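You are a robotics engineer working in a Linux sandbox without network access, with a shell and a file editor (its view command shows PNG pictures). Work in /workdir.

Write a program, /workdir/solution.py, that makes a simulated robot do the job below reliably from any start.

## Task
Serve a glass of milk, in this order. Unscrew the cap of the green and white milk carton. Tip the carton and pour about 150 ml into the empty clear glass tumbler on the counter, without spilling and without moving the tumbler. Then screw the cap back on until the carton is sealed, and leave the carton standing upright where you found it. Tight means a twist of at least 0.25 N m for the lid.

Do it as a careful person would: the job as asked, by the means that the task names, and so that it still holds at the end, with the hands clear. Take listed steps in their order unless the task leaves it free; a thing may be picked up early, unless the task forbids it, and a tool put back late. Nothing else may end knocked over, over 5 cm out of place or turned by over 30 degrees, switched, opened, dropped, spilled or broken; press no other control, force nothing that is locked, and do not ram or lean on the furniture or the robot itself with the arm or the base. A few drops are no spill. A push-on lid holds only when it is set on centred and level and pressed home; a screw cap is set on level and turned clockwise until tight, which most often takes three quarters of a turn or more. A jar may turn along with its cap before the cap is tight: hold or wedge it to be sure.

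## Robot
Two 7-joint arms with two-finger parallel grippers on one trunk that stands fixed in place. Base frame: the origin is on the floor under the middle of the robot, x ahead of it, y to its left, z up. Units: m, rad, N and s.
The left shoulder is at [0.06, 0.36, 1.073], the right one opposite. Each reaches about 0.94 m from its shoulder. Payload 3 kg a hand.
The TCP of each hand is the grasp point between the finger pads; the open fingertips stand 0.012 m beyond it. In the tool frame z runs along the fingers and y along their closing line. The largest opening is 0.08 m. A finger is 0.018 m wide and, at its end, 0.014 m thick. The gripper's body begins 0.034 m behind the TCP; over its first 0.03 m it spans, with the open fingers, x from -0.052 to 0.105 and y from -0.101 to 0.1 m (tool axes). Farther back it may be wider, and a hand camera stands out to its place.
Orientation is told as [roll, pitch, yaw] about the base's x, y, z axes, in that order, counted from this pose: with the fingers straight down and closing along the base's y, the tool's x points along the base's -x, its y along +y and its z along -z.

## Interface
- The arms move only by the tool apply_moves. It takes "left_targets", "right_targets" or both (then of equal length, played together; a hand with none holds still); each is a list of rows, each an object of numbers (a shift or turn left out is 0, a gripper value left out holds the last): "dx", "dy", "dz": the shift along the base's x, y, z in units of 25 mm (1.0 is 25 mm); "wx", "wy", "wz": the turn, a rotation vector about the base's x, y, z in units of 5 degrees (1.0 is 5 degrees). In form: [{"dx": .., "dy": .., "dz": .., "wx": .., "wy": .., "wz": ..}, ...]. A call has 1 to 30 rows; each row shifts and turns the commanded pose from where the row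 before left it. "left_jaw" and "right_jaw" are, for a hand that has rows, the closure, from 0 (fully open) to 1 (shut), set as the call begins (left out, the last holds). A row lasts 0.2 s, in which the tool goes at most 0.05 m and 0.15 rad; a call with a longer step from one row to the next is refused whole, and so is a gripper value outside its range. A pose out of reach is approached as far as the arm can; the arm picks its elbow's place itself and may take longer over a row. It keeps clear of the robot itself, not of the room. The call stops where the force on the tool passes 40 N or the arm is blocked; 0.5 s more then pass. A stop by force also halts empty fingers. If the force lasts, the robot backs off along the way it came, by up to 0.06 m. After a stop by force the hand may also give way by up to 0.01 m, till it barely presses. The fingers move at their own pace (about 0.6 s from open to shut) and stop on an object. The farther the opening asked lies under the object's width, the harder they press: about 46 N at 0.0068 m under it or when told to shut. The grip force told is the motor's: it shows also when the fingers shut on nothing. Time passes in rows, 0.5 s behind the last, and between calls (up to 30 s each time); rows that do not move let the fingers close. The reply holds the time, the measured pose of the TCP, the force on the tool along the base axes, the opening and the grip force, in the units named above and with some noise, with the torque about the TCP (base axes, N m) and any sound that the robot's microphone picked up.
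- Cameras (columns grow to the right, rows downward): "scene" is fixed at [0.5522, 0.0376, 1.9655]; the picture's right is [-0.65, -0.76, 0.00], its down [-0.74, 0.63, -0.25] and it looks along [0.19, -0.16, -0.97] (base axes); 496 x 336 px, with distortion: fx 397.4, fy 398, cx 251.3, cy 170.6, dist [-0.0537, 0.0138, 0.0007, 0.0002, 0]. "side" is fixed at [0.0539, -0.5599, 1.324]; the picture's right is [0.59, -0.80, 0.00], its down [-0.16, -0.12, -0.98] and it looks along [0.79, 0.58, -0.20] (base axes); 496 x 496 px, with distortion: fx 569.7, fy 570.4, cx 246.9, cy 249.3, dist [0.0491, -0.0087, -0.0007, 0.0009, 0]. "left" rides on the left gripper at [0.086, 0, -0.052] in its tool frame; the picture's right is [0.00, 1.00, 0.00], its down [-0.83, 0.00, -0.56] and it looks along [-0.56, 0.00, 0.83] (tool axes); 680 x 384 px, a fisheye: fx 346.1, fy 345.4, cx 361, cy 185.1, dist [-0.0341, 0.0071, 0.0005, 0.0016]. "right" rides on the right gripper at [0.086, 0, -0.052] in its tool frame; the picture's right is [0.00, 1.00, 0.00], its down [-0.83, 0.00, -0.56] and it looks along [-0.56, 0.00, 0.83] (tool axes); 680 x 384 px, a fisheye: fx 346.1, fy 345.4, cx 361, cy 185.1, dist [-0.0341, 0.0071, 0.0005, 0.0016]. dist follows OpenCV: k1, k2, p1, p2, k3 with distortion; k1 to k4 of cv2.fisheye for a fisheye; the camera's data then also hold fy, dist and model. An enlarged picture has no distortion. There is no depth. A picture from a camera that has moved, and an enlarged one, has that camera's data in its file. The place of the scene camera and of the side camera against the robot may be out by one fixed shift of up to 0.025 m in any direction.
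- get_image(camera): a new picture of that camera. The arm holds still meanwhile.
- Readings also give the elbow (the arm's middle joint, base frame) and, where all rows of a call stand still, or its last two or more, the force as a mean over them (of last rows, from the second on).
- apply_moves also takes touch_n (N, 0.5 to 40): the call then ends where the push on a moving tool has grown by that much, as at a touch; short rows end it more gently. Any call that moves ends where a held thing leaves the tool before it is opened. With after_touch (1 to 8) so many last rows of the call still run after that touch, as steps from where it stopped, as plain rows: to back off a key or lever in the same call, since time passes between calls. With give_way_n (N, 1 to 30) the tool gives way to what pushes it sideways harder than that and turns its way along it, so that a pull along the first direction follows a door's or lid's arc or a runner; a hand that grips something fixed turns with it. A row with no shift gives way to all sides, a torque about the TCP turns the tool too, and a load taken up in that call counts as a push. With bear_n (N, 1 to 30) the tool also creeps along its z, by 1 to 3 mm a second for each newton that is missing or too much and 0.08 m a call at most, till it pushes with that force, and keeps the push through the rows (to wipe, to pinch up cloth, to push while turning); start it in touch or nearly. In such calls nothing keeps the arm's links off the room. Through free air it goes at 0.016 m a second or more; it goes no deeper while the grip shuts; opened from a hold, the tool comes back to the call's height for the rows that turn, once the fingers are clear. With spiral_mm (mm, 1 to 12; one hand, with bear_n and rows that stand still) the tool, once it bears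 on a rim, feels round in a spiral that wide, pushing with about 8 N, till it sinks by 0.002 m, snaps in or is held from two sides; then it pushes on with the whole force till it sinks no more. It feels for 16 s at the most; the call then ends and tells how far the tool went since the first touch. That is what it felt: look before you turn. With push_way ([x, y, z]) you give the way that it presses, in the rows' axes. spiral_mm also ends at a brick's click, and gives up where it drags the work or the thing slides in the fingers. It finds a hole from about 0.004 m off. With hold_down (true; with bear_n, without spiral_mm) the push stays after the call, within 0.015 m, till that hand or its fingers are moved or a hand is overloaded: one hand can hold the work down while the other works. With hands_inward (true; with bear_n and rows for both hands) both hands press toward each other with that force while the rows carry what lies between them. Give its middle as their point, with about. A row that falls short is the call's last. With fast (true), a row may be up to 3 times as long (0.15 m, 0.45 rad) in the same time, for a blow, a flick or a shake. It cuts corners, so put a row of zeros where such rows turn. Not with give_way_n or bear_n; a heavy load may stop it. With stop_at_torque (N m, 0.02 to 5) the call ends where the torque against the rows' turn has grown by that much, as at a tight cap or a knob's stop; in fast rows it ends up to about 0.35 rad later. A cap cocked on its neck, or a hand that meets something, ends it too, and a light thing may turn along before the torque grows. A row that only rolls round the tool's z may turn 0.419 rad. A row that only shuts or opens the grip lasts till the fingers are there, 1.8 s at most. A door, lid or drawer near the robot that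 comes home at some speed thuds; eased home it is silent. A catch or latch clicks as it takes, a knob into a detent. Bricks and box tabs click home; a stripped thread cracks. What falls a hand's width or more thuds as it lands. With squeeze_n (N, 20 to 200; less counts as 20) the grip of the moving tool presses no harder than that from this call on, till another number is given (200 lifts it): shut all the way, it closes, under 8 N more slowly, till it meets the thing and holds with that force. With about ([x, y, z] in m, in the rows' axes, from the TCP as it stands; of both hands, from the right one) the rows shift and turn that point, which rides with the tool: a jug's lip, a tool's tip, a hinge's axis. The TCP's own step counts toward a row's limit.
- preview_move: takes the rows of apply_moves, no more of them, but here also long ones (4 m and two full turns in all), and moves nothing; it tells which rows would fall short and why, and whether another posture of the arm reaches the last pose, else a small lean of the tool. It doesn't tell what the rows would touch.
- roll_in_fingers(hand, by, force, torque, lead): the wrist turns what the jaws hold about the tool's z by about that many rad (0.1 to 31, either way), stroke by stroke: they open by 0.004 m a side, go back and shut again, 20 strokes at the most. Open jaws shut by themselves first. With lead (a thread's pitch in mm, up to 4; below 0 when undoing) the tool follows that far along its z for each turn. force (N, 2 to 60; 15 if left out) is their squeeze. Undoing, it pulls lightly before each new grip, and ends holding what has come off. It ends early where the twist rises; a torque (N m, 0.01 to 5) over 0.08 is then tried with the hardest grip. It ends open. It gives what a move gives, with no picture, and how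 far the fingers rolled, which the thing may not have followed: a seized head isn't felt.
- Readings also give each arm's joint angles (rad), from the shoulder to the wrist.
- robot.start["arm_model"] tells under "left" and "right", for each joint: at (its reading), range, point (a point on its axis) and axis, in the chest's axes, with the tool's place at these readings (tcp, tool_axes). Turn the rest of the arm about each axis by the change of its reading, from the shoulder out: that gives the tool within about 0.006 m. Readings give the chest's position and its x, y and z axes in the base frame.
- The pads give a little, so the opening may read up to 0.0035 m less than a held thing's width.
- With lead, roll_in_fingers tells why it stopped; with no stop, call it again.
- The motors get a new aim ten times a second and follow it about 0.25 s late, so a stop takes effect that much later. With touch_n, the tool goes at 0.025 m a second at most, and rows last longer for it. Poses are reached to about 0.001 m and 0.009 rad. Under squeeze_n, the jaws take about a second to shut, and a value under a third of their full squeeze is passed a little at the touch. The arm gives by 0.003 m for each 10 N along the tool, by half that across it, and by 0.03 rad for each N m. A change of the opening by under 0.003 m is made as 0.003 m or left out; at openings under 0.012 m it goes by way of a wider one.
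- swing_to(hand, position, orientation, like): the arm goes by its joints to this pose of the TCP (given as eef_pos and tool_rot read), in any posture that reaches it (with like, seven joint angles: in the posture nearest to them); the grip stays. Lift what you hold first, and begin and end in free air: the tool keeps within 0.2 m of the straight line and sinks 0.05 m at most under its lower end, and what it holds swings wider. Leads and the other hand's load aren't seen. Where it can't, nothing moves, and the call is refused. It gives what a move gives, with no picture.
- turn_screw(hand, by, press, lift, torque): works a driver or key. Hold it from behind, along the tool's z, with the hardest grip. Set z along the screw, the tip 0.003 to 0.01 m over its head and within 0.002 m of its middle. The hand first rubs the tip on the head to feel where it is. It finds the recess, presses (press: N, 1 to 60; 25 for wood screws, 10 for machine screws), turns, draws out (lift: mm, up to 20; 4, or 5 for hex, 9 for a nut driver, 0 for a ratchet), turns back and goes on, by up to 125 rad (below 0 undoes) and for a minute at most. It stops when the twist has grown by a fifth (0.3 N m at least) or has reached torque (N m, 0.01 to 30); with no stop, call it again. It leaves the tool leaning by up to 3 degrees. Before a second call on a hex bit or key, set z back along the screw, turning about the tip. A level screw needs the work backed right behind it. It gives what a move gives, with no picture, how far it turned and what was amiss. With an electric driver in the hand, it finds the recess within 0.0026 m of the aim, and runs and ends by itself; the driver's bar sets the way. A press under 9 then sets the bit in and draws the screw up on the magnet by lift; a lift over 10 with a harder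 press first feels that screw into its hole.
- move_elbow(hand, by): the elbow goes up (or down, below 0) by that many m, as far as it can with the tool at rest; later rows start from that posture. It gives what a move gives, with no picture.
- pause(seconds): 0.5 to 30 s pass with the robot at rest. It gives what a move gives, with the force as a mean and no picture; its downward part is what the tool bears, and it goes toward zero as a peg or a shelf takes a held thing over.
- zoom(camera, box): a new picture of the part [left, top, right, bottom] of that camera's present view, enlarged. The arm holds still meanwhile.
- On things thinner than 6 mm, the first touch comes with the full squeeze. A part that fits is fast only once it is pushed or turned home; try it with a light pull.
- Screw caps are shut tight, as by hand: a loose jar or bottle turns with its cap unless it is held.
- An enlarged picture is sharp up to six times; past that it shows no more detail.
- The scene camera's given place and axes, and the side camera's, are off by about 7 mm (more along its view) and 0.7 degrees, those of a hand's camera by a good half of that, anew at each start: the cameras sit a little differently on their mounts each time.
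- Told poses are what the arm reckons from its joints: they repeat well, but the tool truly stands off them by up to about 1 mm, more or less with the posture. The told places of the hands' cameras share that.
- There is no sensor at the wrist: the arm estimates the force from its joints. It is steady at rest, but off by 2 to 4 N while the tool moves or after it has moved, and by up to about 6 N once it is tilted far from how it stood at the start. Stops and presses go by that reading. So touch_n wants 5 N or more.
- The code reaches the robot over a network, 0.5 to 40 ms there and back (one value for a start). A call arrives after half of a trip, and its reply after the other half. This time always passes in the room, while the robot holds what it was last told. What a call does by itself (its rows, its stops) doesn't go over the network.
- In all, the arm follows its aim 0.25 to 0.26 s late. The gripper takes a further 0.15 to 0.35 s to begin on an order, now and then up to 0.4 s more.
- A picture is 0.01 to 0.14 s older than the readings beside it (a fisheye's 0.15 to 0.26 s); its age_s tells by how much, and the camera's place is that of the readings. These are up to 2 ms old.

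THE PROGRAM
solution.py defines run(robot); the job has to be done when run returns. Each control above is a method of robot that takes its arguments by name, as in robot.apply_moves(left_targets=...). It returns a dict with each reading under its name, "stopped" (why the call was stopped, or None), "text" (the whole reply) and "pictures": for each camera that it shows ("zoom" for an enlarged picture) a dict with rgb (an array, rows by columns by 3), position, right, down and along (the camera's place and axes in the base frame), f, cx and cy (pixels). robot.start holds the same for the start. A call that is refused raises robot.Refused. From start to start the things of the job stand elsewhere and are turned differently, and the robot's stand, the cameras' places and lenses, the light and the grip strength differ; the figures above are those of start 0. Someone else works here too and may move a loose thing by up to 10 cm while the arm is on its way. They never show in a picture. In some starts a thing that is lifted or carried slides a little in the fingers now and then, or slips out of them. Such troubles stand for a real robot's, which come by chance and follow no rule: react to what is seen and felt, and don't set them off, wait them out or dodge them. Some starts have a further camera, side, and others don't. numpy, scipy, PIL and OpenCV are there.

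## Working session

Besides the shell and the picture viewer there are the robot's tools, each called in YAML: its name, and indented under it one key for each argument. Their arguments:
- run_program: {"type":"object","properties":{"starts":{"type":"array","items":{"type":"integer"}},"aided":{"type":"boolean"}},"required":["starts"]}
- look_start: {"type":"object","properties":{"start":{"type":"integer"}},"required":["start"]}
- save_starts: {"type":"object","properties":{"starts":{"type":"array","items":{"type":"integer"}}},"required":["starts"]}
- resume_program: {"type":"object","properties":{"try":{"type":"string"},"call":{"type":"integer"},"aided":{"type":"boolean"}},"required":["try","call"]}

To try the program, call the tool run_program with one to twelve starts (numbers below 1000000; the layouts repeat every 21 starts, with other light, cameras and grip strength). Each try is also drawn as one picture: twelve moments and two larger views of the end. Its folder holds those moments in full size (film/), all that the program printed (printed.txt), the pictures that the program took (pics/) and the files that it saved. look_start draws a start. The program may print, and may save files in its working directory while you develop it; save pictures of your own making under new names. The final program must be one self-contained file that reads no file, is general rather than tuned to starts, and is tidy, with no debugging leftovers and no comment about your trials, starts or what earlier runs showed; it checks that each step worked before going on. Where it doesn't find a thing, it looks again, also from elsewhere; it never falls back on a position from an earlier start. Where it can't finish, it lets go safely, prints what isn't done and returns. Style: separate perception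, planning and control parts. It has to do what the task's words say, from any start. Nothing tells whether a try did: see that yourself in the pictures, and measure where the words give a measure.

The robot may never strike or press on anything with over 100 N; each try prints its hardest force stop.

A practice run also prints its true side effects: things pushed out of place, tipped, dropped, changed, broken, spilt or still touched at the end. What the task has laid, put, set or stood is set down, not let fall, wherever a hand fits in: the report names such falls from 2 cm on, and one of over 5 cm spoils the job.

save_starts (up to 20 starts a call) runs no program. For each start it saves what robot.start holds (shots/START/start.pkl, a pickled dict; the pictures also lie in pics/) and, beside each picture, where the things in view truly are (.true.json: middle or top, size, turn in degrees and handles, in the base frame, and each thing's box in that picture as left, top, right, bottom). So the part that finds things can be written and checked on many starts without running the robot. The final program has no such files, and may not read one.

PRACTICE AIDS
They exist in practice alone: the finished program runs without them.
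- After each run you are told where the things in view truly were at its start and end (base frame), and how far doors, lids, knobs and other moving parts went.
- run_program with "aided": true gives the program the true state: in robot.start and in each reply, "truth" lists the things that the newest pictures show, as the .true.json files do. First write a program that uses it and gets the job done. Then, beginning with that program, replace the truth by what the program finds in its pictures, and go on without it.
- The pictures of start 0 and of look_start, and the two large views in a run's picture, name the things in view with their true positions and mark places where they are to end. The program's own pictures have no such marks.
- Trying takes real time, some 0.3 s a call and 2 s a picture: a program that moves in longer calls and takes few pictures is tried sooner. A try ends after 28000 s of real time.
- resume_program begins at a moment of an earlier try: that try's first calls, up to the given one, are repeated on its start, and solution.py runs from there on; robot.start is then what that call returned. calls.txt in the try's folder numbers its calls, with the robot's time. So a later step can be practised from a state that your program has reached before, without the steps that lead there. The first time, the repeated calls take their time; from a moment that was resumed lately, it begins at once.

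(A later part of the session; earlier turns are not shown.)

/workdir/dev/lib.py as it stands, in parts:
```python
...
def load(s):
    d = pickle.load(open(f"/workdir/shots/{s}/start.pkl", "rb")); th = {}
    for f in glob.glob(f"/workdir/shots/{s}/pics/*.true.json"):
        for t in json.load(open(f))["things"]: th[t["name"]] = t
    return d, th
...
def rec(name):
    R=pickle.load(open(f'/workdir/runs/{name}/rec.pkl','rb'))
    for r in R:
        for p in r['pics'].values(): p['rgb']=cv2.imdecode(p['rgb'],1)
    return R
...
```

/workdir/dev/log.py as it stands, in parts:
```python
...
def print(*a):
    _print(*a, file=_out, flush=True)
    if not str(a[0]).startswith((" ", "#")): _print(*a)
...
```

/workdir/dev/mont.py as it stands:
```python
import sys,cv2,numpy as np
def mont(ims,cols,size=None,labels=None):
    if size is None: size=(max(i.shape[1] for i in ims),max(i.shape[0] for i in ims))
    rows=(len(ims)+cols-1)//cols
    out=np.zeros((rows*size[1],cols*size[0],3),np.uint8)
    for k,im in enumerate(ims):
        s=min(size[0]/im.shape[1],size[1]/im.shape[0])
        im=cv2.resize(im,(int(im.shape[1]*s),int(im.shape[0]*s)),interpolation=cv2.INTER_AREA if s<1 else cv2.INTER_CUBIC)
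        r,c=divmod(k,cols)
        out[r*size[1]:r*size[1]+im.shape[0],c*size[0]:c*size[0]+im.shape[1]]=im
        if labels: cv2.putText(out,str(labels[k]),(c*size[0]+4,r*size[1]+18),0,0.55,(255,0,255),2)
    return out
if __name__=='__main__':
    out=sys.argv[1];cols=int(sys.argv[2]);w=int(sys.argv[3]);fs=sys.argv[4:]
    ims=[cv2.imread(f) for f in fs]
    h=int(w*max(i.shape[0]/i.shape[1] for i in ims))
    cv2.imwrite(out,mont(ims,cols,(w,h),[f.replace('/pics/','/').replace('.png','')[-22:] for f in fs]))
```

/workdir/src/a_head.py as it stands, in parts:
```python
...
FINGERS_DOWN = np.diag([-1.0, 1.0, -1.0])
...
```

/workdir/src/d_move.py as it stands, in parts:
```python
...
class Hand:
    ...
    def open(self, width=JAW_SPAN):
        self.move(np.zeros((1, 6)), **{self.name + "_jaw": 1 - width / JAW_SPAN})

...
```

```bash
cd /workdir; cat dev/log.py dev/build.sh; ls; ls tries* runs* 2>/dev/null | head -40; cat dev/t34.py dev/t29.py
```

```text
# ---- development only
import pickle, sys, functools
np.set_printoptions(precision=4, suppress=True, linewidth=220)
_out = open("log.txt", "w"); _print = print; _stack = []; _S = [None]; _J = [None]
def print(*a):
    _print(*a, file=_out, flush=True)
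    if not str(a[0]).startswith((" ", "#")): _print(*a)
def _log(*a): print(" " * len(_stack) + f" [{_S[0].n} {_S[0].clock:.1f}]", *a)
class Spy:
    def __init__(s, robot): s._r = robot; s.start = robot.start; s.Refused = robot.Refused; s.n = 0; s.rec = []; s.truth = {}; s.clock = 0; s.said = None; s._note("start", {}, robot.start)
    def _note(s, name, kw, rep):
        t0 = time.process_time()
        for t in rep.get("truth") or []: s.truth[t["name"]] = t
        s.clock = rep.get("clock", s.clock)
        s.rec.append(dict(n=s.n, name=name, tag="/".join(_stack), kw=kw, rep={k: v for k, v in rep.items() if k != "pictures"}, pics=dict(rep.get("pictures") or {})))
    def __getattr__(s, name):
        def call(**kw):
            s.n += 1
            try: rep = getattr(s._r, name)(**kw)
            except s.Refused as e: _log("REFUSED", name, e); raise
            s._note(name, kw, rep)
            if rep.get("stopped"): _log(name, "STOP:", rep['stopped'][:110])
            for l in rep["text"].split("\n"):
                if not l.startswith(("left", "right", "chest", "clock", "stopped")) and name not in ("get_image", "zoom") and l != s.said:
                    _log(name, "text:", l[:160])
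                    if l.startswith("stops so far"): s.said = l
            return rep
        return call
def _t(name):
    t = _S[0].truth.get(name)
    return np.array(t["centre"]) if t else np.full(3, np.nan)
def _tt(name):
    t = _S[0].truth.get(name)
    return f"{name} {t['centre']} y{t['yaw']} t{t['tilt']}" if t else ""
def _mm(v): return np.round(np.asarray(v) * 1000, 1)
def _hook(owner, name, say=None, nest=False):
    f = owner[name] if isinstance(owner, dict) else getattr(owner, name)
    @functools.wraps(f)
    def g(*a, **k):
        if nest: _log(">", name); _stack.append(name)
        t0 = time.process_time()
        try: r = f(*a, **k)
        except Exception as e:
            if nest: _log("!", name, repr(e)[:150])
            raise
        finally:
            if nest: _stack.pop()
        if say:
            try: _log(name, say(r, *a, **k), f"({time.process_time() - t0:.1f}s)" if time.process_time() - t0 > 0.25 else "")
            except Exception as e: _log(name, "say failed", repr(e))
        return r
    owner.__setitem__(name, g) if isinstance(owner, dict) else setattr(owner, name, g)
_g = globals()
for _n in "survey move_carton take_carton reach_carton carry recover set_down put_back open_carton park_cap search_cap fetch_cap close_carton pour visit_glass fill_glass tip".split(): _hook(Job, _n, nest=True)
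_hook(Job, "sight_neck", lambda r, j: f"{r} carton-true err {_mm(r - _t('milk carton') - [0, 0, .117])} {_tt('lid')} {_tt('milk carton')}", True)
_hook(Job, "start_thread", lambda r, j, neck, feel: f"{r} {_tt('lid')}", True)
_hook(Job, "tighten", lambda r, j: f"{np.degrees(r):.0f} deg", True)
_hook(_g, "calibrate", lambda r, p: f"{len(r[2])} spots {_mm(r[0]['left'])} {_mm(r[0]['right'])}")
_hook(_g, "find_carton", lambda r, v: f"{r[0]} q={r[1]:.2f} err {_mm(r[0][:2] - _t('milk carton')[:2])} {_tt('milk carton')}")
_hook(_g, "find_glass", lambda r, *a, **k: f"{r[0]} m={r[1]:.2f} err {_mm((r[0] - _t('tumbler'))[:2])}")
_hook(_g, "find_edge", lambda r, *a: f"{r:.3f}")
_hook(_g, "carton_unmoved", lambda r, *a: f"{r} {_tt('milk carton') if not r else ''}")
_hook(_g, "carton_seen_at", lambda r, *a: f"{r} {_tt('milk carton')}")
_hook(_g, "find_rim", lambda r, v, g: f"{_mm(r[0] - g)} q={r[1]:.2f}")
_hook(_g, "find_spout", lambda r, v, g, c: f"{_mm(r[0] - g)} q={r[1]:.2f}")
_hook(_g, "find_cap", lambda r, v, g, c: f"{r} off {None if r is None else _mm((r - g)[:2])} {_tt('lid')}")
_hook(GripWatch, "update", lambda r, w, p: f"q={r:.2f} {_mm(w.slide[:2])} {np.degrees(w.slide[2]):.1f} {_tt('milk carton')}")
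_hook(LevelGauge, "read", lambda r, w, p, most: f"{r[0]:.0f} ml q={r[1]:.2f} tilt {np.degrees(abs(_J[0].holder.aim[5] - np.pi)):.1f} age {p.get('age_s')} Fz {_J[0].holder.read('contact_force')[2]}")
for _n in ("plan", "homing"): _hook(Planner, _n, lambda r, *a, **k: r and f"{r.holder} cost {r.cost:.2f} neck {r.neck[0]:.3f} yaw {np.degrees(r.reach[0, 3]):.0f} end {r.carry[-1, :4]} cap_yaw {r.cap_yaw:.2f} move {r.leave is not None}")
_hook(Hand, "lower", lambda r, h, goal, beyond=0: f"{h.name} ends {_mm(h.read('eef_pos') - goal[:3])} F {h.read('contact_force')}")
_hook(Hand, "shut", lambda r, h: f"{h.name} {h.read('width')} {h.read('finger_force')}")
_move = Hand.move
def _moved(h, steps, **k):
    r = _move(h, steps, **k)
    if _stack and _stack[-1] in ("start_thread", "tighten"):
        j = _J[0]; _log("   z", h.read("eef_pos"), round(np.degrees(h.read("tool_rot")[2])), h.read("contact_force"), "Mz", h.read("moment")[2], "| A", j.holder.read("contact_force")[2], j.holder.read("moment")[2], k)
    return r
Hand.move = _moved
_glide = Hand.glide
def _glided(h, goal, **k):
    r = _glide(h, goal, **k)
    e = h.read("eef_pos") - goal[:3]
    if not r and not h.slide.any() and np.linalg.norm(e) > 0.004: _log("MISS", h.name, _mm(e), goal, h.read("joint angles"))
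    return r
Hand.glide = _glided
def run(robot):
    spy = _S[0] = Spy(robot)
    try:
        _J[0] = Job(spy); _J[0].serve()
    except Exception:
        import traceback; print(traceback.format_exc())
    finally:
        for r in spy.rec: r["pics"] = {c: dict(p, rgb=cv2.imencode(".png", np.ascontiguousarray(p["rgb"]))[1]) for c, p in r["pics"].items()}
        pickle.dump(spy.rec, open("rec.pkl", "wb")); _log("end")
#!/bin/bash
cd /workdir; python - "$@" <<'P'
import glob,sys
parts=[open(f).read().strip('\n') for f in sorted(glob.glob('src/*.py'))]
s='\n\n\n'.join(parts)+'\n'
for f in sys.argv[1:]: s+=open(f).read()
open('solution.py','w').write(s)
P
python -m pyflakes solution.py 2>/dev/null || python -c "import ast;ast.parse(open('solution.py').read())"; wc solution.py
dev
pics
runs
shots
solution.py
src
start0
v
runs:
003_start2
004_start2
005_start2
006_start1
006_start2
007_start0
007_start12
007_start14
007_start17
007_start19
007_start21
007_start3
007_start4
007_start5
007_start6
007_start7
007_start9
008_start14
009_start14
010_start14
011_start12
011_start2
011_start5
011_start9
012_start12
012_start2
012_start5
012_start9
013_start22
013_start23
013_start25
013_start26
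013_start27
013_start33
from lib import *
for n in sys.argv[1:]:
    R=pickle.load(open(f'/workdir/runs/{n}/rec.pkl','rb')); P=Planner(R[0]['rep']); print(n)
    for h in HANDS:
        last=None
        for r in R:
            p=r['rep']
            if h+'_eef_pos' in p and np.linalg.norm(np.array(p[h+'_eef_pos'])-rest_pose(h)[:3])<.005:
                q=np.array(p[h+'_joint angles'])
                if last is None or np.abs(q-last).max()>.03: print('  ',h,r['n'],r['tag'][-25:],(q-P.rest[h]).round(2))
                last=q
from lib import *
R=rec(sys.argv[1]); a,b=int(sys.argv[2]),int(sys.argv[3]); h=sys.argv[4]
for r in R:
    if a<=r['n']<=b:
        p=r['rep']; T={t['name']:t for t in p.get('truth') or []}; c=T.get('milk carton')
        kw=r['kw']; k={x:(len(v) if x.endswith('targets') else v) for x,v in kw.items() if x not in('like','position','orientation')}
        print(r['n'],r['name'][:6],r['tag'].split('/')[-1],f"{p.get('clock',0):.1f}",k,np.array(p.get(h+'_eef_pos',0)),np.array(p.get(h+'_contact_force',0)),p.get(h+'_width'),c and (c['centre'],c['yaw'],c['tilt']))
```

```bash
cd /workdir/runs; for r in 013_start22 013_start23 013_start26 013_start27; do echo == $r; grep -E " read | start_thread |tighten |^Not|^The|sight_neck \[" $r/log.txt | cut -c1-220 | tail -32; done
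```

```text
== 013_start22
  [58 104.6] sight_neck [ 0.5842 -0.0603  1.153 ] carton-true err [ 1.2  0.7 -0. ] lid [0.583, -0.061, 1.15] y-105.0 t0 milk carton [0.583, -0.061, 1.036] y-105.0 t0 (0.9s)
     [91 174.8] read 17 ml q=0.08 tilt 53.0 age 0.172 Fz -9.5 
     [93 176.0] read 13 ml q=0.14 tilt 60.1 age 0.152 Fz -8.6 
     [95 177.1] read 13 ml q=0.15 tilt 65.1 age 0.166 Fz -10.5 
     [98 178.7] read 13 ml q=0.11 tilt 68.6 age 0.171 Fz -10.8 
     [100 179.9] read 13 ml q=0.16 tilt 71.3 age 0.151 Fz -10.3 
     [102 180.6] read 15 ml q=0.18 tilt 73.4 age 0.165 Fz -9.3 
     [105 181.7] read 13 ml q=0.16 tilt 75.1 age 0.165 Fz -10.9 
     [107 182.4] read 13 ml q=0.15 tilt 76.5 age 0.156 Fz -11.4 
     [109 183.2] read 13 ml q=0.14 tilt 77.6 age 0.151 Fz -10.1 
     [112 184.3] read 17 ml q=0.14 tilt 78.6 age 0.171 Fz -10.9 
     [114 185.0] read 13 ml q=0.24 tilt 79.4 age 0.152 Fz -9.2 
     [116 185.8] read 13 ml q=0.70 tilt 80.2 age 0.176 Fz -10.6 
     [118 186.5] read 13 ml q=0.69 tilt 81.0 age 0.157 Fz -10.4 
     [120 187.3] read 24 ml q=0.68 tilt 81.8 age 0.182 Fz -10.5 
     [122 188.0] read 37 ml q=0.61 tilt 82.6 age 0.163 Fz -9.9 
     [124 188.8] read 54 ml q=0.62 tilt 83.4 age 0.167 Fz -10.2 
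     [126 189.5] read 71 ml q=0.67 tilt 84.2 age 0.182 Fz -9.3 
     [128 190.3] read 81 ml q=0.62 tilt 84.5 age 0.163 Fz -10.2 
     [130 191.0] read 95 ml q=0.58 tilt 84.8 age 0.177 Fz -10.2 
     [132 191.8] read 116 ml q=0.57 tilt 85.1 age 0.158 Fz -8.5 
     [134 192.5] read 124 ml q=0.48 tilt 85.4 age 0.163 Fz -9.3 
     [136 193.3] read 138 ml q=0.54 tilt 85.7 age 0.177 Fz -9.5 
    [139 197.1] read 153 ml q=0.63 tilt 55.7 age 0.18 Fz -8.2 
  [169 247.6] sight_neck [ 0.5843 -0.0613  1.153 ] carton-true err [ 2.3 -0.3 -0. ] lid [0.584, -0.062, 1.194] y47.0 t0 milk carton [0.582, -0.061, 1.036] y-106.0 t1 (0.6s)
  [175 258.2] start_thread True lid [0.584, -0.061, 1.152] y-32.0 t1 
  [206 287.7] tighten 276 deg 
== 013_start23
  [51 87.0] sight_neck [ 0.5861 -0.0192  1.153 ] carton-true err [ 1.1 -0.2 -0. ] lid [0.585, -0.019, 1.15] y15.0 t0 milk carton [0.585, -0.019, 1.036] y15.0 t0 (0.5s)
     [83 164.0] read 13 ml q=0.08 tilt 53.0 age 0.228 Fz -5.6 
     [85 165.2] read 13 ml q=0.07 tilt 60.1 age 0.242 Fz -5.5 
     [87 166.3] read 13 ml q=0.09 tilt 65.1 age 0.222 Fz -4.3 
     [90 167.7] read 69 ml q=0.06 tilt 68.6 age 0.228 Fz -4.7 
     [92 168.5] read 13 ml q=0.12 tilt 71.3 age 0.243 Fz -5.3 
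     [94 169.2] read 13 ml q=0.09 tilt 73.4 age 0.248 Fz -4.7 
     [97 170.2] read 13 ml q=0.07 tilt 75.1 age 0.238 Fz -4.5 
     [99 170.9] read 13 ml q=0.08 tilt 76.5 age 0.22 Fz -4.1 
     [101 171.7] read 33 ml q=0.07 tilt 77.6 age 0.244 Fz -5.2 
     [104 172.6] read 46 ml q=0.08 tilt 78.6 age 0.235 Fz -4.9 
     [106 173.4] read 13 ml q=0.08 tilt 79.4 age 0.226 Fz -4.6 
     [108 174.2] read 15 ml q=0.07 tilt 80.2 age 0.251 Fz -4.9 
     [111 175.1] read 13 ml q=0.08 tilt 81.0 age 0.235 Fz -4.6 
     [113 175.8] read 17 ml q=0.08 tilt 81.8 age 0.25 Fz -5.3 
     [115 176.6] read 69 ml q=0.22 tilt 82.6 age 0.241 Fz -5.5 
     [118 178.4] read 13 ml q=0.61 tilt 83.4 age 0.25 Fz -4.8 
     [120 179.1] read 26 ml q=0.62 tilt 84.2 age 0.241 Fz -4.8 
     [122 179.9] read 28 ml q=0.61 tilt 85.0 age 0.222 Fz -4.7 
     [124 180.6] read 43 ml q=0.66 tilt 85.7 age 0.237 Fz -4.9 
     [126 181.4] read 60 ml q=0.64 tilt 86.5 age 0.228 Fz -4.2 
     [128 182.1] read 79 ml q=0.64 tilt 87.3 age 0.243 Fz -4.4 
     [130 182.9] read 91 ml q=0.69 tilt 87.7 age 0.234 Fz -4.5 
     [132 183.7] read 104 ml q=0.64 tilt 88.0 age 0.249 Fz -4.4 
     [134 184.4] read 120 ml q=0.66 tilt 88.3 age 0.24 Fz -3.8 
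     [136 185.2] read 134 ml q=0.69 tilt 88.6 age 0.231 Fz -4.1 
    [139 189.1] read 151 ml q=0.70 tilt 58.6 age 0.241 Fz -3.9 
  [169 239.1] sight_neck [ 0.5853 -0.0189  1.153 ] carton-true err [0.3 0.1 1. ] lid [0.583, -0.017, 1.195] y38.0 t0 milk carton [0.585, -0.019, 1.035] y15.0 t0 (0.5s)
  [174 248.4] start_thread False lid [0.586, -0.016, 1.162] y-42.0 t0 
  [205 299.9] sight_neck [ 0.5858 -0.0189  1.153 ] carton-true err [0.8 0.1 3. ] lid [0.585, -0.018, 1.195] y126.0 t0 milk carton [0.585, -0.019, 1.033] y15.0 t0 (0.7s)
  [211 310.3] start_thread True lid [0.585, -0.019, 1.149] y47.0 t0 
  [243 340.2] tighten 280 deg 
== 013_start26
     [85 164.2] read 13 ml q=0.08 tilt 60.1 age 0.217 Fz -8.0 
     [87 165.3] read 13 ml q=0.12 tilt 65.1 age 0.229 Fz -8.5 
     [90 166.7] read 13 ml q=0.13 tilt 68.6 age 0.231 Fz -9.5 
     [92 167.5] read 13 ml q=0.14 tilt 71.3 age 0.241 Fz -9.4 
     [94 168.2] read 13 ml q=0.12 tilt 73.4 age 0.217 Fz -8.5 
     [97 169.3] read 13 ml q=0.14 tilt 75.1 age 0.221 Fz -8.4 
     [99 170.0] read 13 ml q=0.15 tilt 76.5 age 0.231 Fz -8.9 
     [101 170.8] read 13 ml q=0.17 tilt 77.6 age 0.217 Fz -10.1 
     [104 171.8] read 13 ml q=0.14 tilt 78.6 age 0.221 Fz -9.9 
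     [106 172.5] read 13 ml q=0.15 tilt 79.4 age 0.231 Fz -9.4 
     [108 173.3] read 13 ml q=0.15 tilt 80.2 age 0.24 Fz -9.3 
     [111 174.2] read 13 ml q=0.16 tilt 81.0 age 0.238 Fz -9.9 
     [113 175.1] read 13 ml q=0.16 tilt 81.8 age 0.224 Fz -9.0 
     [115 175.8] read 13 ml q=0.15 tilt 82.6 age 0.224 Fz -9.1 
     [118 176.8] read 13 ml q=0.18 tilt 83.4 age 0.218 Fz -8.6 
     [120 177.5] read 13 ml q=0.61 tilt 84.2 age 0.228 Fz -9.1 
     [122 178.3] read 13 ml q=0.58 tilt 85.0 age 0.214 Fz -8.6 
     [124 179.0] read 26 ml q=0.66 tilt 85.7 age 0.233 Fz -8.2 
     [126 179.8] read 33 ml q=0.65 tilt 86.5 age 0.22 Fz -7.7 
     [128 180.5] read 46 ml q=0.56 tilt 87.3 age 0.239 Fz -7.2 
     [130 181.3] read 64 ml q=0.51 tilt 88.1 age 0.216 Fz -7.9 
     [132 182.0] read 85 ml q=0.52 tilt 88.5 age 0.225 Fz -7.2 
     [134 182.9] read 100 ml q=0.50 tilt 88.8 age 0.219 Fz -7.0 
     [136 183.7] read 106 ml q=0.49 tilt 89.1 age 0.229 Fz -7.2 
     [138 184.4] read 128 ml q=0.47 tilt 89.4 age 0.215 Fz -6.9 
     [140 185.1] read 134 ml q=0.55 tilt 89.8 age 0.215 Fz -5.8 
    [143 189.1] read 155 ml q=0.62 tilt 59.8 age 0.234 Fz -6.4 
  [173 241.2] sight_neck [ 0.5835 -0.0633  1.153 ] carton-true err [-1.5 -2.3 -0. ] lid [0.586, -0.062, 1.194] y47.0 t0 milk carton [0.585, -0.061, 1.036] y-107.0 t0 (0.6s)
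  [178 250.3] start_thread False lid [0.583, -0.064, 1.162] y-33.0 t0 
  [209 302.9] sight_neck [ 0.5855 -0.0627  1.153 ] carton-true err [ 0.5 -1.7  2. ] lid [0.584, -0.062, 1.194] y-28.0 t0 milk carton [0.585, -0.061, 1.034] y-107.0 t0 (0.6s)
  [215 313.8] start_thread True lid [0.585, -0.062, 1.15] y-108.0 t0 
  [245 342.1] tighten 264 deg 
== 013_start27
     [93 179.5] read 22 ml q=0.14 tilt 71.3 age 0.191 Fz -4.1 
     [95 180.2] read 54 ml q=0.12 tilt 73.4 age 0.185 Fz -4.5 
     [98 181.3] read 15 ml q=0.16 tilt 75.1 age 0.191 Fz -5.1 
     [100 182.1] read 13 ml q=0.12 tilt 76.5 age 0.184 Fz -5.8 
     [102 182.8] read 58 ml q=0.14 tilt 77.6 age 0.188 Fz -4.7 
     [105 184.1] read 67 ml q=0.14 tilt 78.6 age 0.194 Fz -5.4 
     [107 184.8] read 50 ml q=0.16 tilt 79.4 age 0.187 Fz -5.4 
     [109 185.6] read 56 ml q=0.15 tilt 80.2 age 0.191 Fz -4.6 
     [112 186.7] read 13 ml q=0.15 tilt 81.0 age 0.2 Fz -4.9 
     [114 187.5] read 66 ml q=0.41 tilt 81.8 age 0.194 Fz -3.8 
     [116 188.2] read 13 ml q=0.76 tilt 82.1 age 0.197 Fz -5.3 
     [118 189.0] read 13 ml q=0.71 tilt 82.4 age 0.19 Fz -6.0 
     [120 189.8] read 22 ml q=0.61 tilt 82.7 age 0.183 Fz -5.4 
     [122 190.5] read 33 ml q=0.64 tilt 83.0 age 0.21 Fz -5.2 
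     [124 191.4] read 39 ml q=0.69 tilt 83.4 age 0.203 Fz -5.1 
     [126 192.1] read 45 ml q=0.72 tilt 83.7 age 0.196 Fz -4.2 
     [128 192.9] read 52 ml q=0.75 tilt 84.0 age 0.2 Fz -3.7 
     [130 193.7] read 58 ml q=0.76 tilt 84.3 age 0.193 Fz -4.1 
     [132 194.4] read 66 ml q=0.77 tilt 84.6 age 0.196 Fz -4.7 
     [134 195.2] read 75 ml q=0.75 tilt 85.0 age 0.199 Fz -4.5 
     [136 196.0] read 83 ml q=0.78 tilt 85.3 age 0.203 Fz -4.5 
     [138 196.7] read 91 ml q=0.79 tilt 85.6 age 0.206 Fz -3.6 
     [140 197.5] read 102 ml q=0.79 tilt 85.9 age 0.199 Fz -4.6 
     [142 198.3] read 106 ml q=0.75 tilt 86.2 age 0.202 Fz -3.8 
     [144 199.0] read 120 ml q=0.79 tilt 86.5 age 0.195 Fz -3.7 
     [146 199.8] read 128 ml q=0.78 tilt 86.9 age 0.189 Fz -4.1 
     [148 200.6] read 136 ml q=0.74 tilt 87.2 age 0.182 Fz -3.4 
     [150 201.3] read 148 ml q=0.76 tilt 87.5 age 0.209 Fz -3.2 
    [153 204.7] read 153 ml q=0.73 tilt 57.5 age 0.198 Fz -3.4 
  [183 255.5] sight_neck [ 0.5841 -0.019   1.153 ] carton-true err [ 2.1  0.  -0. ] lid [0.584, -0.02, 1.194] y-142.0 t0 milk carton [0.582, -0.019, 1.036] y-171.0 t1 (1.1s)
  [189 266.6] start_thread True lid [0.584, -0.019, 1.152] y139.0 t1 
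  [227 304.0] tighten 264 deg 
```

```bash
cd /workdir/runs; ls 013_start23; cat 013_start23/printed.txt | cut -c1-250 | head -40; cat ../dev/lib.py
```

```text
calls.txt
film
film.png
log.txt
pics
printed.txt
rec.pkl
solution.py
import glob,pickle,json,time,sys,os
for f in sorted(glob.glob('/workdir/src/[a-d]_*.py')): exec(compile(open(f).read(),f,'exec'))
from mont import mont
np.set_printoptions(precision=3,suppress=True,linewidth=200)
def load(s):
    d = pickle.load(open(f"/workdir/shots/{s}/start.pkl", "rb")); th = {}
    for f in glob.glob(f"/workdir/shots/{s}/pics/*.true.json"):
        for t in json.load(open(f))["things"]: th[t["name"]] = t
    return d, th
EDGE={0:.75,1:.70,2:.70,3:.75,4:.65,5:.70,6:.75,7:.70,8:.65,9:.70,10:.70,11:.70,12:.70,13:.65,14:.75,15:.65,16:.65,17:.65,18:.70,19:.70,20:.70}
def true_scene(s):
    d,th=load(s); c=th['milk carton']; g=th['tumbler']
    return d,Scene(EDGE[s%21],np.array([*c['centre'][:2],.9]),np.radians(c['yaw']),np.array([*g['centre'][:2],.9]),level_grid((.6,-.5),(1,.5),.9,.04).reshape(-1,3))
def rec(name):
    R=pickle.load(open(f'/workdir/runs/{name}/rec.pkl','rb'))
    for r in R:
        for p in r['pics'].values(): p['rgb']=cv2.imdecode(p['rgb'],1)
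    return R
def pics(R,tag): return [(r,next(iter(r['pics'].values()))) for r in R if r['name'] in('get_image','zoom') and r['tag'].startswith(tag)]
def bgr(p): return np.ascontiguousarray(np.clip(p['rgb'] if isinstance(p,dict) else p,0,255).astype(np.uint8)[...,::-1])
def save(ims,cols,size=None,labels=None,f='a'): cv2.imwrite(f'/workdir/v/{f}.png',mont(ims,cols,size,labels))

RUNS=['006_start1','006_start2']+[f'007_start{s}' for s in (0,3,4,5,6,7,9,12,14,17,19,21)]
def survey(R): return [(r['kw']['camera'],p) for r,p in pics(R,'survey')]
def truth(R,upto=None):
    T={}
    for r in R[:upto]:
        for t in r['rep'].get('truth') or []: T[t['name']]=t
    return T
def first_truth(R): return truth(R[:22][::-1])
def cal(n,R):
    m,own,spots=pickle.load(open('/workdir/dev/cal.pkl','rb'))[n]
    return m,[View(p,o) for (h,p),o in zip(survey(R),own)],spots
def mviews(R,m,tag): return [(r,View(p,m[r['kw']['camera']])) for r,p in pics(R,tag)]
def draw(view,pts,col=(255,0,255),im=None,k=1):
    if im is None: im=cv2.resize(bgr(view.rgb),None,fx=k,fy=k,interpolation=cv2.INTER_CUBIC)
    for u,v in (view.project(np.reshape(pts,(-1,3)))+.5)*k-.5:
        if 0<=u<im.shape[1]-1 and 0<=v<im.shape[0]-1: im[int(round(v)),int(round(u))]=col
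    return im
def crop(im,view,p,half,k=1):
    u,v=((view.project(np.array(p))+.5)*k).astype(int); h=half*k
    return cv2.copyMakeBorder(im,2000,2000,2000,2000,0)[v+2000-h:v+2000+h,u+2000-h:u+2000+h]
```

```bash
cd /workdir/runs; for r in 013_start22 013_start23 013_start26 013_start27; do echo == $r; awk '/> start_thread/{f=1} f{print} /start_thread (True|False)/{f=0}' $r/log.txt | cut -c1-200; done
```

```text
== 013_start22
  [169 247.6] > start_thread
   [170 249.8]    z [ 0.5835 -0.0605  1.1716] 21 [-0.1 -0.3  1. ] Mz 0.06 | A -6.5 -0.14 {}
   [171 251.7]    z [ 0.5848 -0.0616  1.1623] 21 [-3.4  2.2  5.4] Mz 0.19 | A -13.3 -0.06 {'touch_n': 6}
   [171 251.7] lower left ends [ 0.5 -0.3  1.3] F [-3.4  2.2  5.4] 
   [172 252.8]    z [ 0.5848 -0.0617  1.1625] 21 [-3.1  3.1  5.6] Mz 0.13 | A -13.6 -0.03 {'bear_n': 6}
   [173 255.4]    z [ 0.5843 -0.0623  1.1617] -59 [-2.9  1.7  6.3] Mz 0.1 | A -15.6 0.06 {'bear_n': 6, 'stop_at_torque': 0.35}
   [174 256.9]    z [ 0.5841 -0.0621  1.1652] -59 [-1.8  1.7 -6.3] Mz 0.01 | A -0.7 0.01 {}
   [175 258.2]    z [ 0.5841 -0.062   1.1619] -59 [-2.2  2.   2.2] Mz 0.05 | A -6.9 -0.04 {}
  [175 258.2] start_thread True lid [0.584, -0.061, 1.152] y-32.0 t1 
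== 013_start23
  [169 239.1] > start_thread
   [170 241.2]    z [ 0.5853 -0.0193  1.1712] 153 [-1.7 -0.7  1.3] Mz 0.08 | A -4.3 -0.4 {}
   [171 243.2] apply_moves STOP: stopped in row 7 (right hand): the force on the tool changed by as much as was asked; the commanded pose now l
   [171 243.2]    z [ 0.5856 -0.0182  1.1636] 153 [-0.8 -1.7  0.5] Mz 0.22 | A -4.2 -0.26 {'touch_n': 6}
   [171 243.2] lower right ends [0.3 0.7 2.6] F [-0.8 -1.7  0.5] 
   [172 244.4]    z [ 0.5855 -0.0183  1.1621] 153 [-1.5 -2.8  5.4] Mz 0.12 | A -8.6 -0.35 {'bear_n': 6}
   [173 246.9]    z [ 0.5859 -0.0192  1.1623] 73 [-1.2 -1.   6.3] Mz 0.12 | A -9.9 -0.08 {'bear_n': 6, 'stop_at_torque': 0.35}
   [174 248.4]    z [ 0.5853 -0.0186  1.1706] 73 [-1.3  0.   0.3] Mz -0.09 | A -3.0 -0.11 {}
  [174 248.4] start_thread False lid [0.586, -0.016, 1.162] y-42.0 t0 
  [205 299.9] > start_thread
   [206 301.9]    z [ 0.5856 -0.0179  1.1719] 153 [ 0.  -0.4  1.4] Mz 0.07 | A -3.3 -0.24 {}
   [207 303.8]    z [ 0.5855 -0.0191  1.1591] 154 [-1.3  0.5 -0.8] Mz 0.24 | A -3.0 -0.26 {'touch_n': 6}
   [207 303.8] lower right ends [-0.3 -0.2 -1.9] F [-1.3  0.5 -0.8] 
   [208 305.0]    z [ 0.5858 -0.0197  1.1573] 154 [-1.7  1.8  7.1] Mz 0.15 | A -9.8 -0.35 {'bear_n': 6}
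   [209 307.5]    z [ 0.5857 -0.0197  1.1571] 73 [-1.9  1.   5. ] Mz -0.01 | A -9.6 -0.44 {'bear_n': 6, 'stop_at_torque': 0.35}
   [210 309.0]    z [ 0.5856 -0.0195  1.1612] 73 [ -2.3  -0.2 -10.2] Mz 0.05 | A 5.1 -0.23 {}
   [211 310.3]    z [ 0.5851 -0.0197  1.1573] 73 [-2.   0.8  1.7] Mz 0.08 | A -3.3 -0.12 {}
  [211 310.3] start_thread True lid [0.585, -0.019, 1.149] y47.0 t0 
== 013_start26
  [173 241.2] > start_thread
   [174 243.2]    z [ 0.5837 -0.0628  1.1719] 22 [ 0.  -0.4  0.1] Mz -0.11 | A -6.5 -0.02 {}
   [175 245.1] apply_moves STOP: stopped in row 7 (left hand): the force on the tool changed by as much as was asked; the commanded pose now li
   [175 245.1]    z [ 0.5834 -0.0636  1.165 ] 21 [ 0.2  1.  -0.2] Mz 0.19 | A -7.5 0.06 {'touch_n': 6}
   [175 245.1] lower left ends [-0.1 -0.3  4. ] F [ 0.2  1.  -0.2] 
   [176 246.2]    z [ 0.5831 -0.0636  1.1631] 21 [0.4 1.2 5.9] Mz 0.23 | A -12.6 -0.01 {'bear_n': 6}
   [177 248.8]    z [ 0.583  -0.0632  1.1636] -59 [-0.4  1.7  5.7] Mz 0.0 | A -12.5 -0.02 {'bear_n': 6, 'stop_at_torque': 0.35}
   [178 250.3]    z [ 0.5829 -0.0632  1.1704] -59 [ 0.2  1.7 -1.2] Mz -0.09 | A -6.2 0.05 {}
  [178 250.3] start_thread False lid [0.583, -0.064, 1.162] y-33.0 t0 
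  [209 302.9] > start_thread
   [210 304.9]    z [ 0.586  -0.0634  1.1711] 21 [0.4 0.7 0.3] Mz 0.13 | A -6.4 -0.07 {}
   [211 306.8]    z [ 0.5855 -0.0618  1.16  ] 21 [0.9 1.9 1. ] Mz -0.01 | A -7.6 -0.03 {'touch_n': 6}
   [211 306.8] lower left ends [-0.   0.9 -1. ] F [0.9 1.9 1. ] 
   [212 307.9]    z [ 0.5857 -0.0618  1.1591] 21 [1.2 1.1 5.2] Mz -0.02 | A -12.0 -0.07 {'bear_n': 6}
   [213 310.9]    z [ 0.5848 -0.0622  1.1584] -59 [ 1.  -0.8  6.4] Mz -0.06 | A -13.7 -0.07 {'bear_n': 6, 'stop_at_torque': 0.35}
   [214 312.4]    z [ 0.5854 -0.0627  1.1614] -59 [ 0.   0.1 -7.6] Mz -0.06 | A -0.9 -0.21 {}
   [215 313.8]    z [ 0.5854 -0.0624  1.1584] -59 [-0.4 -0.1  2. ] Mz 0.02 | A -9.5 -0.15 {}
  [215 313.8] start_thread True lid [0.585, -0.062, 1.15] y-108.0 t0 
== 013_start27
  [183 255.5] > start_thread
   [184 258.2]    z [ 0.5833 -0.0191  1.1714] 153 [ 1.4 -1.   1.3] Mz 0.27 | A -1.7 -0.47 {}
   [185 260.1]    z [ 0.5841 -0.0193  1.1612] 153 [ 0.7 -3.1  6.8] Mz 0.29 | A -6.7 -0.3 {'touch_n': 6}
   [185 260.1] lower right ends [ 0.  -0.3  0.2] F [ 0.7 -3.1  6.8] 
   [186 261.2]    z [ 0.5843 -0.0191  1.1619] 153 [ 0.7 -2.9  6.9] Mz 0.3 | A -6.8 -0.3 {'bear_n': 6}
   [187 263.7]    z [ 0.5842 -0.019   1.1608] 73 [-1.1 -0.9  4.8] Mz 0.1 | A -8.3 -0.47 {'bear_n': 6, 'stop_at_torque': 0.35}
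   [188 265.3]    z [ 0.5848 -0.0197  1.1654] 73 [ -0.6  -1.4 -10.2] Mz 0.01 | A 5.1 -0.81 {}
   [189 266.6]    z [ 0.5844 -0.0191  1.1611] 73 [-1.9 -1.7 -0.9] Mz 0.22 | A -1.5 -0.64 {}
  [189 266.6] start_thread True lid [0.584, -0.019, 1.152] y139.0 t1 
```

```bash
cd /workdir/runs; for r in 011_* 012_* 007_* ; do echo == $r; awk '/> start_thread/{f=1} f{print} /start_thread (True|False)/{f=0}' $r/log.txt 2>/dev/null | cut -c1-170 | head -14; done | head -90
```

```text
== 011_start12
== 011_start2
== 011_start5
== 011_start9
== 012_start12
  [177 300.1] > start_thread
   [178 302.2]    z [ 0.5812 -0.0176  1.1724] 154 [-1.3  1.2  0. ] Mz 0.03 | A -5.0 0.23 {}
   [179 304.1]    z [ 0.5823 -0.0174  1.1604] 153 [-0.4  3.3  4.5] Mz 0.15 | A -8.3 0.26 {'touch_n': 6}
   [179 304.1] lower right ends [ 0.8  0.2 -0.6] F [-0.4  3.3  4.5] 
   [180 305.2]    z [ 0.5825 -0.0173  1.1602] 153 [0.7 1.4 5.9] Mz 0.15 | A -9.6 0.31 {'bear_n': 6}
   [181 307.7]    z [ 0.5816 -0.0175  1.1589] 73 [-1.4  1.6  4.4] Mz -0.02 | A -9.7 0.44 {'bear_n': 6, 'stop_at_torque': 0.35}
   [182 309.0]    z [ 0.5815 -0.0174  1.1611] 73 [-0.2  0.7 -3.9] Mz -0.01 | A -0.8 0.25 {}
  [182 309.0] start_thread False lid [0.583, -0.018, 1.153] y-95.0 t0 
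== 012_start2
  [163 238.1] > start_thread
   [164 240.0]    z [ 0.5844 -0.0182  1.1711] 153 [1.3 0.6 0.4] Mz -0.17 | A -6.5 -0.22 {}
   [165 241.9]    z [ 0.5839 -0.0189  1.1613] 153 [2.7 0.7 4.6] Mz 0.03 | A -11.2 -0.25 {'touch_n': 6}
   [165 241.9] lower right ends [-0.2 -0.2  0.3] F [2.7 0.7 4.6] 
   [166 243.0]    z [ 0.5842 -0.0188  1.1615] 153 [2.2 0.6 6. ] Mz 0.02 | A -12.7 -0.24 {'bear_n': 6}
   [167 245.6]    z [ 0.5837 -0.0192  1.1605] 73 [1.7 0.  5.6] Mz -0.05 | A -13.5 -0.22 {'bear_n': 6, 'stop_at_torque': 0.35}
   [168 246.9]    z [ 0.5839 -0.0195  1.1627] 73 [ 1.7  0.2 -4.7] Mz 0.02 | A -3.4 -0.16 {}
  [168 246.9] start_thread False lid [0.584, -0.019, 1.154] y-49.0 t0 
== 012_start5
  [148 237.1] > start_thread
   [149 239.2]    z [ 0.5841 -0.0609  1.1715] 22 [-1.1  0.   0.6] Mz -0.22 | A -9.9 -0.32 {}
   [150 241.1]    z [ 0.5828 -0.0614  1.1609] 21 [-1.3 -0.1  6.2] Mz -0.08 | A -13.2 -0.22 {'touch_n': 6}
   [150 241.1] lower left ends [-0.7 -0.7 -0.1] F [-1.3 -0.1  6.2] 
   [151 242.2]    z [ 0.5828 -0.0614  1.1612] 21 [-1.4 -0.1  6.6] Mz -0.11 | A -13.7 -0.21 {'bear_n': 6}
   [152 244.8]    z [ 0.5835 -0.06    1.1601] -59 [-0.5  3.3  4. ] Mz -0.24 | A -14.5 -0.2 {'bear_n': 6, 'stop_at_torque': 0.35}
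   [153 246.2]    z [ 0.5834 -0.0605  1.1622] -59 [-1.4  3.  -2.2] Mz -0.35 | A -7.3 -0.19 {}
  [153 246.2] start_thread False lid [0.585, -0.061, 1.153] y-33.0 t0 
== 012_start9
  [165 256.1] > start_thread
   [166 258.3]    z [ 0.5837 -0.0633  1.1714] 21 [-2.1 -0.9  2.2] Mz 0.05 | A -3.8 -0.42 {}
   [167 260.1] apply_moves STOP: stopped in row 6 (left hand): the force on the tool changed by as much as was asked; the commanded pose now li
   [167 260.1]    z [ 0.5837 -0.0628  1.1655] 21 [-0.8 -1.7  1.7] Mz 0.09 | A -5.0 -0.28 {'touch_n': 6}
   [167 260.1] lower left ends [0.2 0.6 4.5] F [-0.8 -1.7  1.7] 
   [168 261.2]    z [ 0.5836 -0.0629  1.1644] 21 [-0.3 -2.   4.2] Mz 0.06 | A -8.8 -0.17 {'bear_n': 6}
   [169 263.7]    z [ 0.5831 -0.0634  1.1594] -60 [-3.3 -3.   6.7] Mz -0.02 | A -8.0 -0.42 {'bear_n': 6, 'stop_at_torque': 0.35}
   [170 265.0]    z [ 0.5833 -0.0632  1.1613] -59 [-1.8 -3.2 -3.4] Mz -0.16 | A 0.4 -0.35 {}
   [171 265.9]    z [ 0.5831 -0.0628  1.1599] -59 [-1.9 -4.1  0.6] Mz -0.08 | A -4.2 -0.34 {}
  [171 265.9] start_thread True lid [0.584, -0.062, 1.151] y43.0 t0 
== 007_start0
== 007_start12
== 007_start14
== 007_start17
== 007_start19
== 007_start21
== 007_start3
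== 007_start4
== 007_start5
== 007_start6
== 007_start7
== 007_start9
```

```bash
cd /workdir/dev; export OMP_NUM_THREADS=1; cat > t36.py <<'E'
from lib import *
for n in sys.argv[1:]:
    R=pickle.load(open(f'/workdir/runs/{n}/rec.pkl','rb')); print(n)
    h=[r['kw']['hand'] for r in R if r['name']=='roll_in_fingers'][0]
    for r in R:
        p=r['rep']; T={t['name']:t for t in p.get('truth') or []}; c=T.get('lid')
        if c and ('fetch' in r['tag'] or 'close_carton/sight' in r['tag'] or 'thread' in r['tag']) and p[h+'_width']<.03 and r['name']=='apply_moves':
            A=Rotation.from_euler('xyz',p[h+'_tool_rot']).as_matrix()@FINGERS_DOWN
            print(' ',r['n'],r['tag'].split('/')[-1],((np.array(c['centre'])-p[h+'_eef_pos'])@A*1000).round(1),c['tilt'],round(np.degrees(p[h+'_tool_rot'][2])),p[h+'_width'],np.array(p[h+'_eef_pos']))
E
python t36.py 013_start23 013_start26 013_start22 | head -110
```

```text
013_start23Traceback (most recent call last):
  File "/workdir/dev/t36.py", line 7, in <module>
    if c and ('fetch' in r['tag'] or 'close_carton/sight' in r['tag'] or 'thread' in r['tag']) and p[h+'_width']<.03 and r['name']=='apply_moves':
                                                                                                   ~^^^^^^^^^^^^
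KeyError: 'right_width'
```

```bash
cd /workdir/dev; export OMP_NUM_THREADS=1; sed -i "s/and p\[h+'_width'\]<.03 and r\['name'\]=='apply_moves'/and r['name']=='apply_moves' and p[h+'_width']<.03/" t36.py; python t36.py 013_start23 013_start26 013_start22 | head -110
```

```text
013_start23
  156 fetch_cap [ 1.3 -0.3  8. ] 0 45 0.0259 [ 0.751 -0.359  0.914]
  159 fetch_cap [-3.   0.4  8.1] 0 -45 0.0262 [ 0.751 -0.359  0.914]
  160 fetch_cap [-3.2  0.1  7.9] 0 -45 0.0262 [ 0.751 -0.359  0.933]
  161 fetch_cap [-3.  -0.4  8.3] 0 45 0.0262 [ 0.75  -0.359  0.933]
  162 fetch_cap [-3.2 -0.1  9. ] 0 45 0.0262 [ 0.601 -0.33   0.933]
  163 fetch_cap [-3.5 -0.   8.3] 0 45 0.0262 [ 0.58  -0.331  1.203]
  165 sight_neck [-2.7  0.   8.8] 0 -27 0.0262 [ 0.585 -0.018  1.203]
  167 sight_neck [-3.2  0.5  8.8] 0 153 0.0262 [ 0.585 -0.018  1.204]
  170 start_thread [-2.6 -0.1  8.2] 0 153 0.0262 [ 0.585 -0.019  1.171]
  171 start_thread [-2.9  0.1  8.6] 0 153 0.0262 [ 0.586 -0.018  1.164]
  172 start_thread [-2.9 -0.   9.1] 0 153 0.0262 [ 0.586 -0.018  1.162]
  173 start_thread [-3.4 -0.1  8.3] 0 73 0.0262 [ 0.586 -0.019  1.162]
  174 start_thread [-2.7  0.1  8.6] 0 73 0.0262 [ 0.585 -0.019  1.171]
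  192 fetch_cap [ 1.2 -0.5  7.5] 0 45 0.0263 [ 0.753 -0.357  0.913]
  195 fetch_cap [-0.2  0.2  7.6] 0 -45 0.0258 [ 0.754 -0.357  0.914]
  196 fetch_cap [-0.3 -0.2  8.2] 1 -45 0.0258 [ 0.755 -0.357  0.933]
  197 fetch_cap [0.  0.2 7.8] 0 45 0.0258 [ 0.754 -0.357  0.933]
  198 fetch_cap [-0.5 -0.4  8.4] 0 45 0.0258 [ 0.6   -0.33   0.934]
  199 fetch_cap [ 0.5 -0.1  7.9] 1 45 0.0258 [ 0.58  -0.33   1.203]
  201 sight_neck [ 0.6 -0.1  8.7] 1 -27 0.0259 [ 0.586 -0.019  1.203]
  203 sight_neck [-0.4  0.4  8.4] 0 153 0.0258 [ 0.586 -0.019  1.202]
  206 start_thread [-0.5  0.4  8.9] 0 153 0.0258 [ 0.586 -0.018  1.172]
  207 start_thread [-0.5  0.1  8.1] 0 154 0.0258 [ 0.586 -0.019  1.159]
  208 start_thread [-1.  -0.3  8.3] 0 154 0.0258 [ 0.586 -0.02   1.157]
  209 start_thread [-0.4  0.8  8.1] 0 73 0.0258 [ 0.586 -0.02   1.157]
  210 start_thread [-0.3  0.7  8.2] 0 73 0.0258 [ 0.586 -0.019  1.161]
  211 start_thread [-0.6  0.3  8.3] 0 73 0.0258 [ 0.585 -0.02   1.157]
013_start26
  160 fetch_cap [ 1.3 -0.5  7. ] 0 -45 0.0264 [0.746 0.316 0.913]
  163 fetch_cap [-0.2  0.1  7.1] 0 45 0.026 [0.745 0.317 0.913]
  164 fetch_cap [-0.3 -0.1  7.7] 0 45 0.026 [0.745 0.315 0.934]
  165 fetch_cap [-0.1  0.3  7.6] 0 -45 0.026 [0.745 0.315 0.934]
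  166 fetch_cap [-0.4 -0.3  7.8] 0 -45 0.026 [0.6   0.331 0.934]
  167 fetch_cap [ 0.3 -0.1  7. ] 0 -45 0.026 [0.579 0.33  1.203]
  169 sight_neck [-0.8 -0.   7.9] 0 -159 0.026 [ 0.586 -0.062  1.203]
  171 sight_neck [-0.1 -0.2  8.9] 0 21 0.0257 [ 0.586 -0.062  1.203]
  174 start_thread [-0.2 -0.3  8.9] 0 22 0.0257 [ 0.584 -0.063  1.172]
  175 start_thread [-0.4 -0.6  9. ] 0 21 0.0257 [ 0.583 -0.064  1.165]
  176 start_thread [ 0.3 -0.3  9.1] 0 21 0.0257 [ 0.583 -0.064  1.163]
  177 start_thread [-0.7 -0.5  8.6] 0 -59 0.0257 [ 0.583 -0.063  1.164]
  178 start_thread [-0.7 -0.4  8.4] 0 -59 0.0257 [ 0.583 -0.063  1.17 ]
  196 fetch_cap [ 1.9 -0.2  7.2] 0 -45 0.026 [0.751 0.319 0.913]
  199 fetch_cap [ 1.1 -0.3  7.2] 0 45 0.0264 [0.752 0.32  0.913]
  200 fetch_cap [0.4 0.1 7.8] 0 45 0.0264 [0.751 0.318 0.934]
  201 fetch_cap [ 0.5 -0.2  8.9] 1 -45 0.026 [0.75  0.318 0.934]
  202 fetch_cap [1.5 0.1 8.6] 0 -45 0.0257 [0.601 0.33  0.934]
  203 fetch_cap [ 0.4 -0.1  8.7] 0 -45 0.0257 [0.579 0.33  1.203]
  205 sight_neck [ 1.4 -0.1  8.8] 0 -159 0.0257 [ 0.586 -0.062  1.203]
  207 sight_neck [1.2 0.2 9.1] 0 21 0.0257 [ 0.585 -0.062  1.203]
  210 start_thread [ 1.1 -0.2  9.1] 0 21 0.0257 [ 0.586 -0.063  1.171]
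  211 start_thread [1.5 0.3 9. ] 0 21 0.0257 [ 0.586 -0.062  1.16 ]
  212 start_thread [0.8 0.  9.1] 0 21 0.0257 [ 0.586 -0.062  1.159]
  213 start_thread [ 0.6 -0.6  8.4] 0 -59 0.0257 [ 0.585 -0.062  1.158]
  214 start_thread [0.8 0.  8.4] 0 -59 0.0257 [ 0.585 -0.063  1.161]
  215 start_thread [ 0.6 -0.1  8.4] 0 -59 0.0257 [ 0.585 -0.062  1.158]
013_start22
  156 fetch_cap [2.7 0.  7.4] 0 -45 0.0261 [0.756 0.319 0.913]
  159 fetch_cap [ 0.6 -0.   7.9] 0 45 0.0261 [0.755 0.319 0.914]
  160 fetch_cap [0.7 0.5 7.4] 0 45 0.0261 [0.756 0.319 0.933]
  161 fetch_cap [ 1.3  0.3 10. ] 0 -44 0.0257 [0.756 0.319 0.933]
  162 fetch_cap [1.2 0.1 9.4] 0 -45 0.0257 [0.6   0.33  0.933]
  163 fetch_cap [ 0.9 -0.   9.5] 0 -45 0.0257 [0.58  0.33  1.204]
  165 sight_neck [0.9 0.2 9.4] 1 -159 0.0257 [ 0.585 -0.061  1.203]
  167 sight_neck [1.3 0.1 9.5] 0 21 0.0257 [ 0.585 -0.062  1.204]
  170 start_thread [ 0.6 -0.2  9.6] 0 21 0.0257 [ 0.584 -0.06   1.172]
  171 start_thread [ 0.9 -0.1 10.3] 1 21 0.0257 [ 0.585 -0.062  1.162]
  172 start_thread [ 0.9 -0.1  9.5] 1 21 0.0257 [ 0.585 -0.062  1.163]
  173 start_thread [ 0.4 -0.1  9.7] 1 -59 0.0257 [ 0.584 -0.062  1.162]
  174 start_thread [ 0.1 -0.  10.2] 1 -59 0.0257 [ 0.584 -0.062  1.165]
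  175 start_thread [0.9 0.5 9.9] 1 -59 0.0257 [ 0.584 -0.062  1.162]
```

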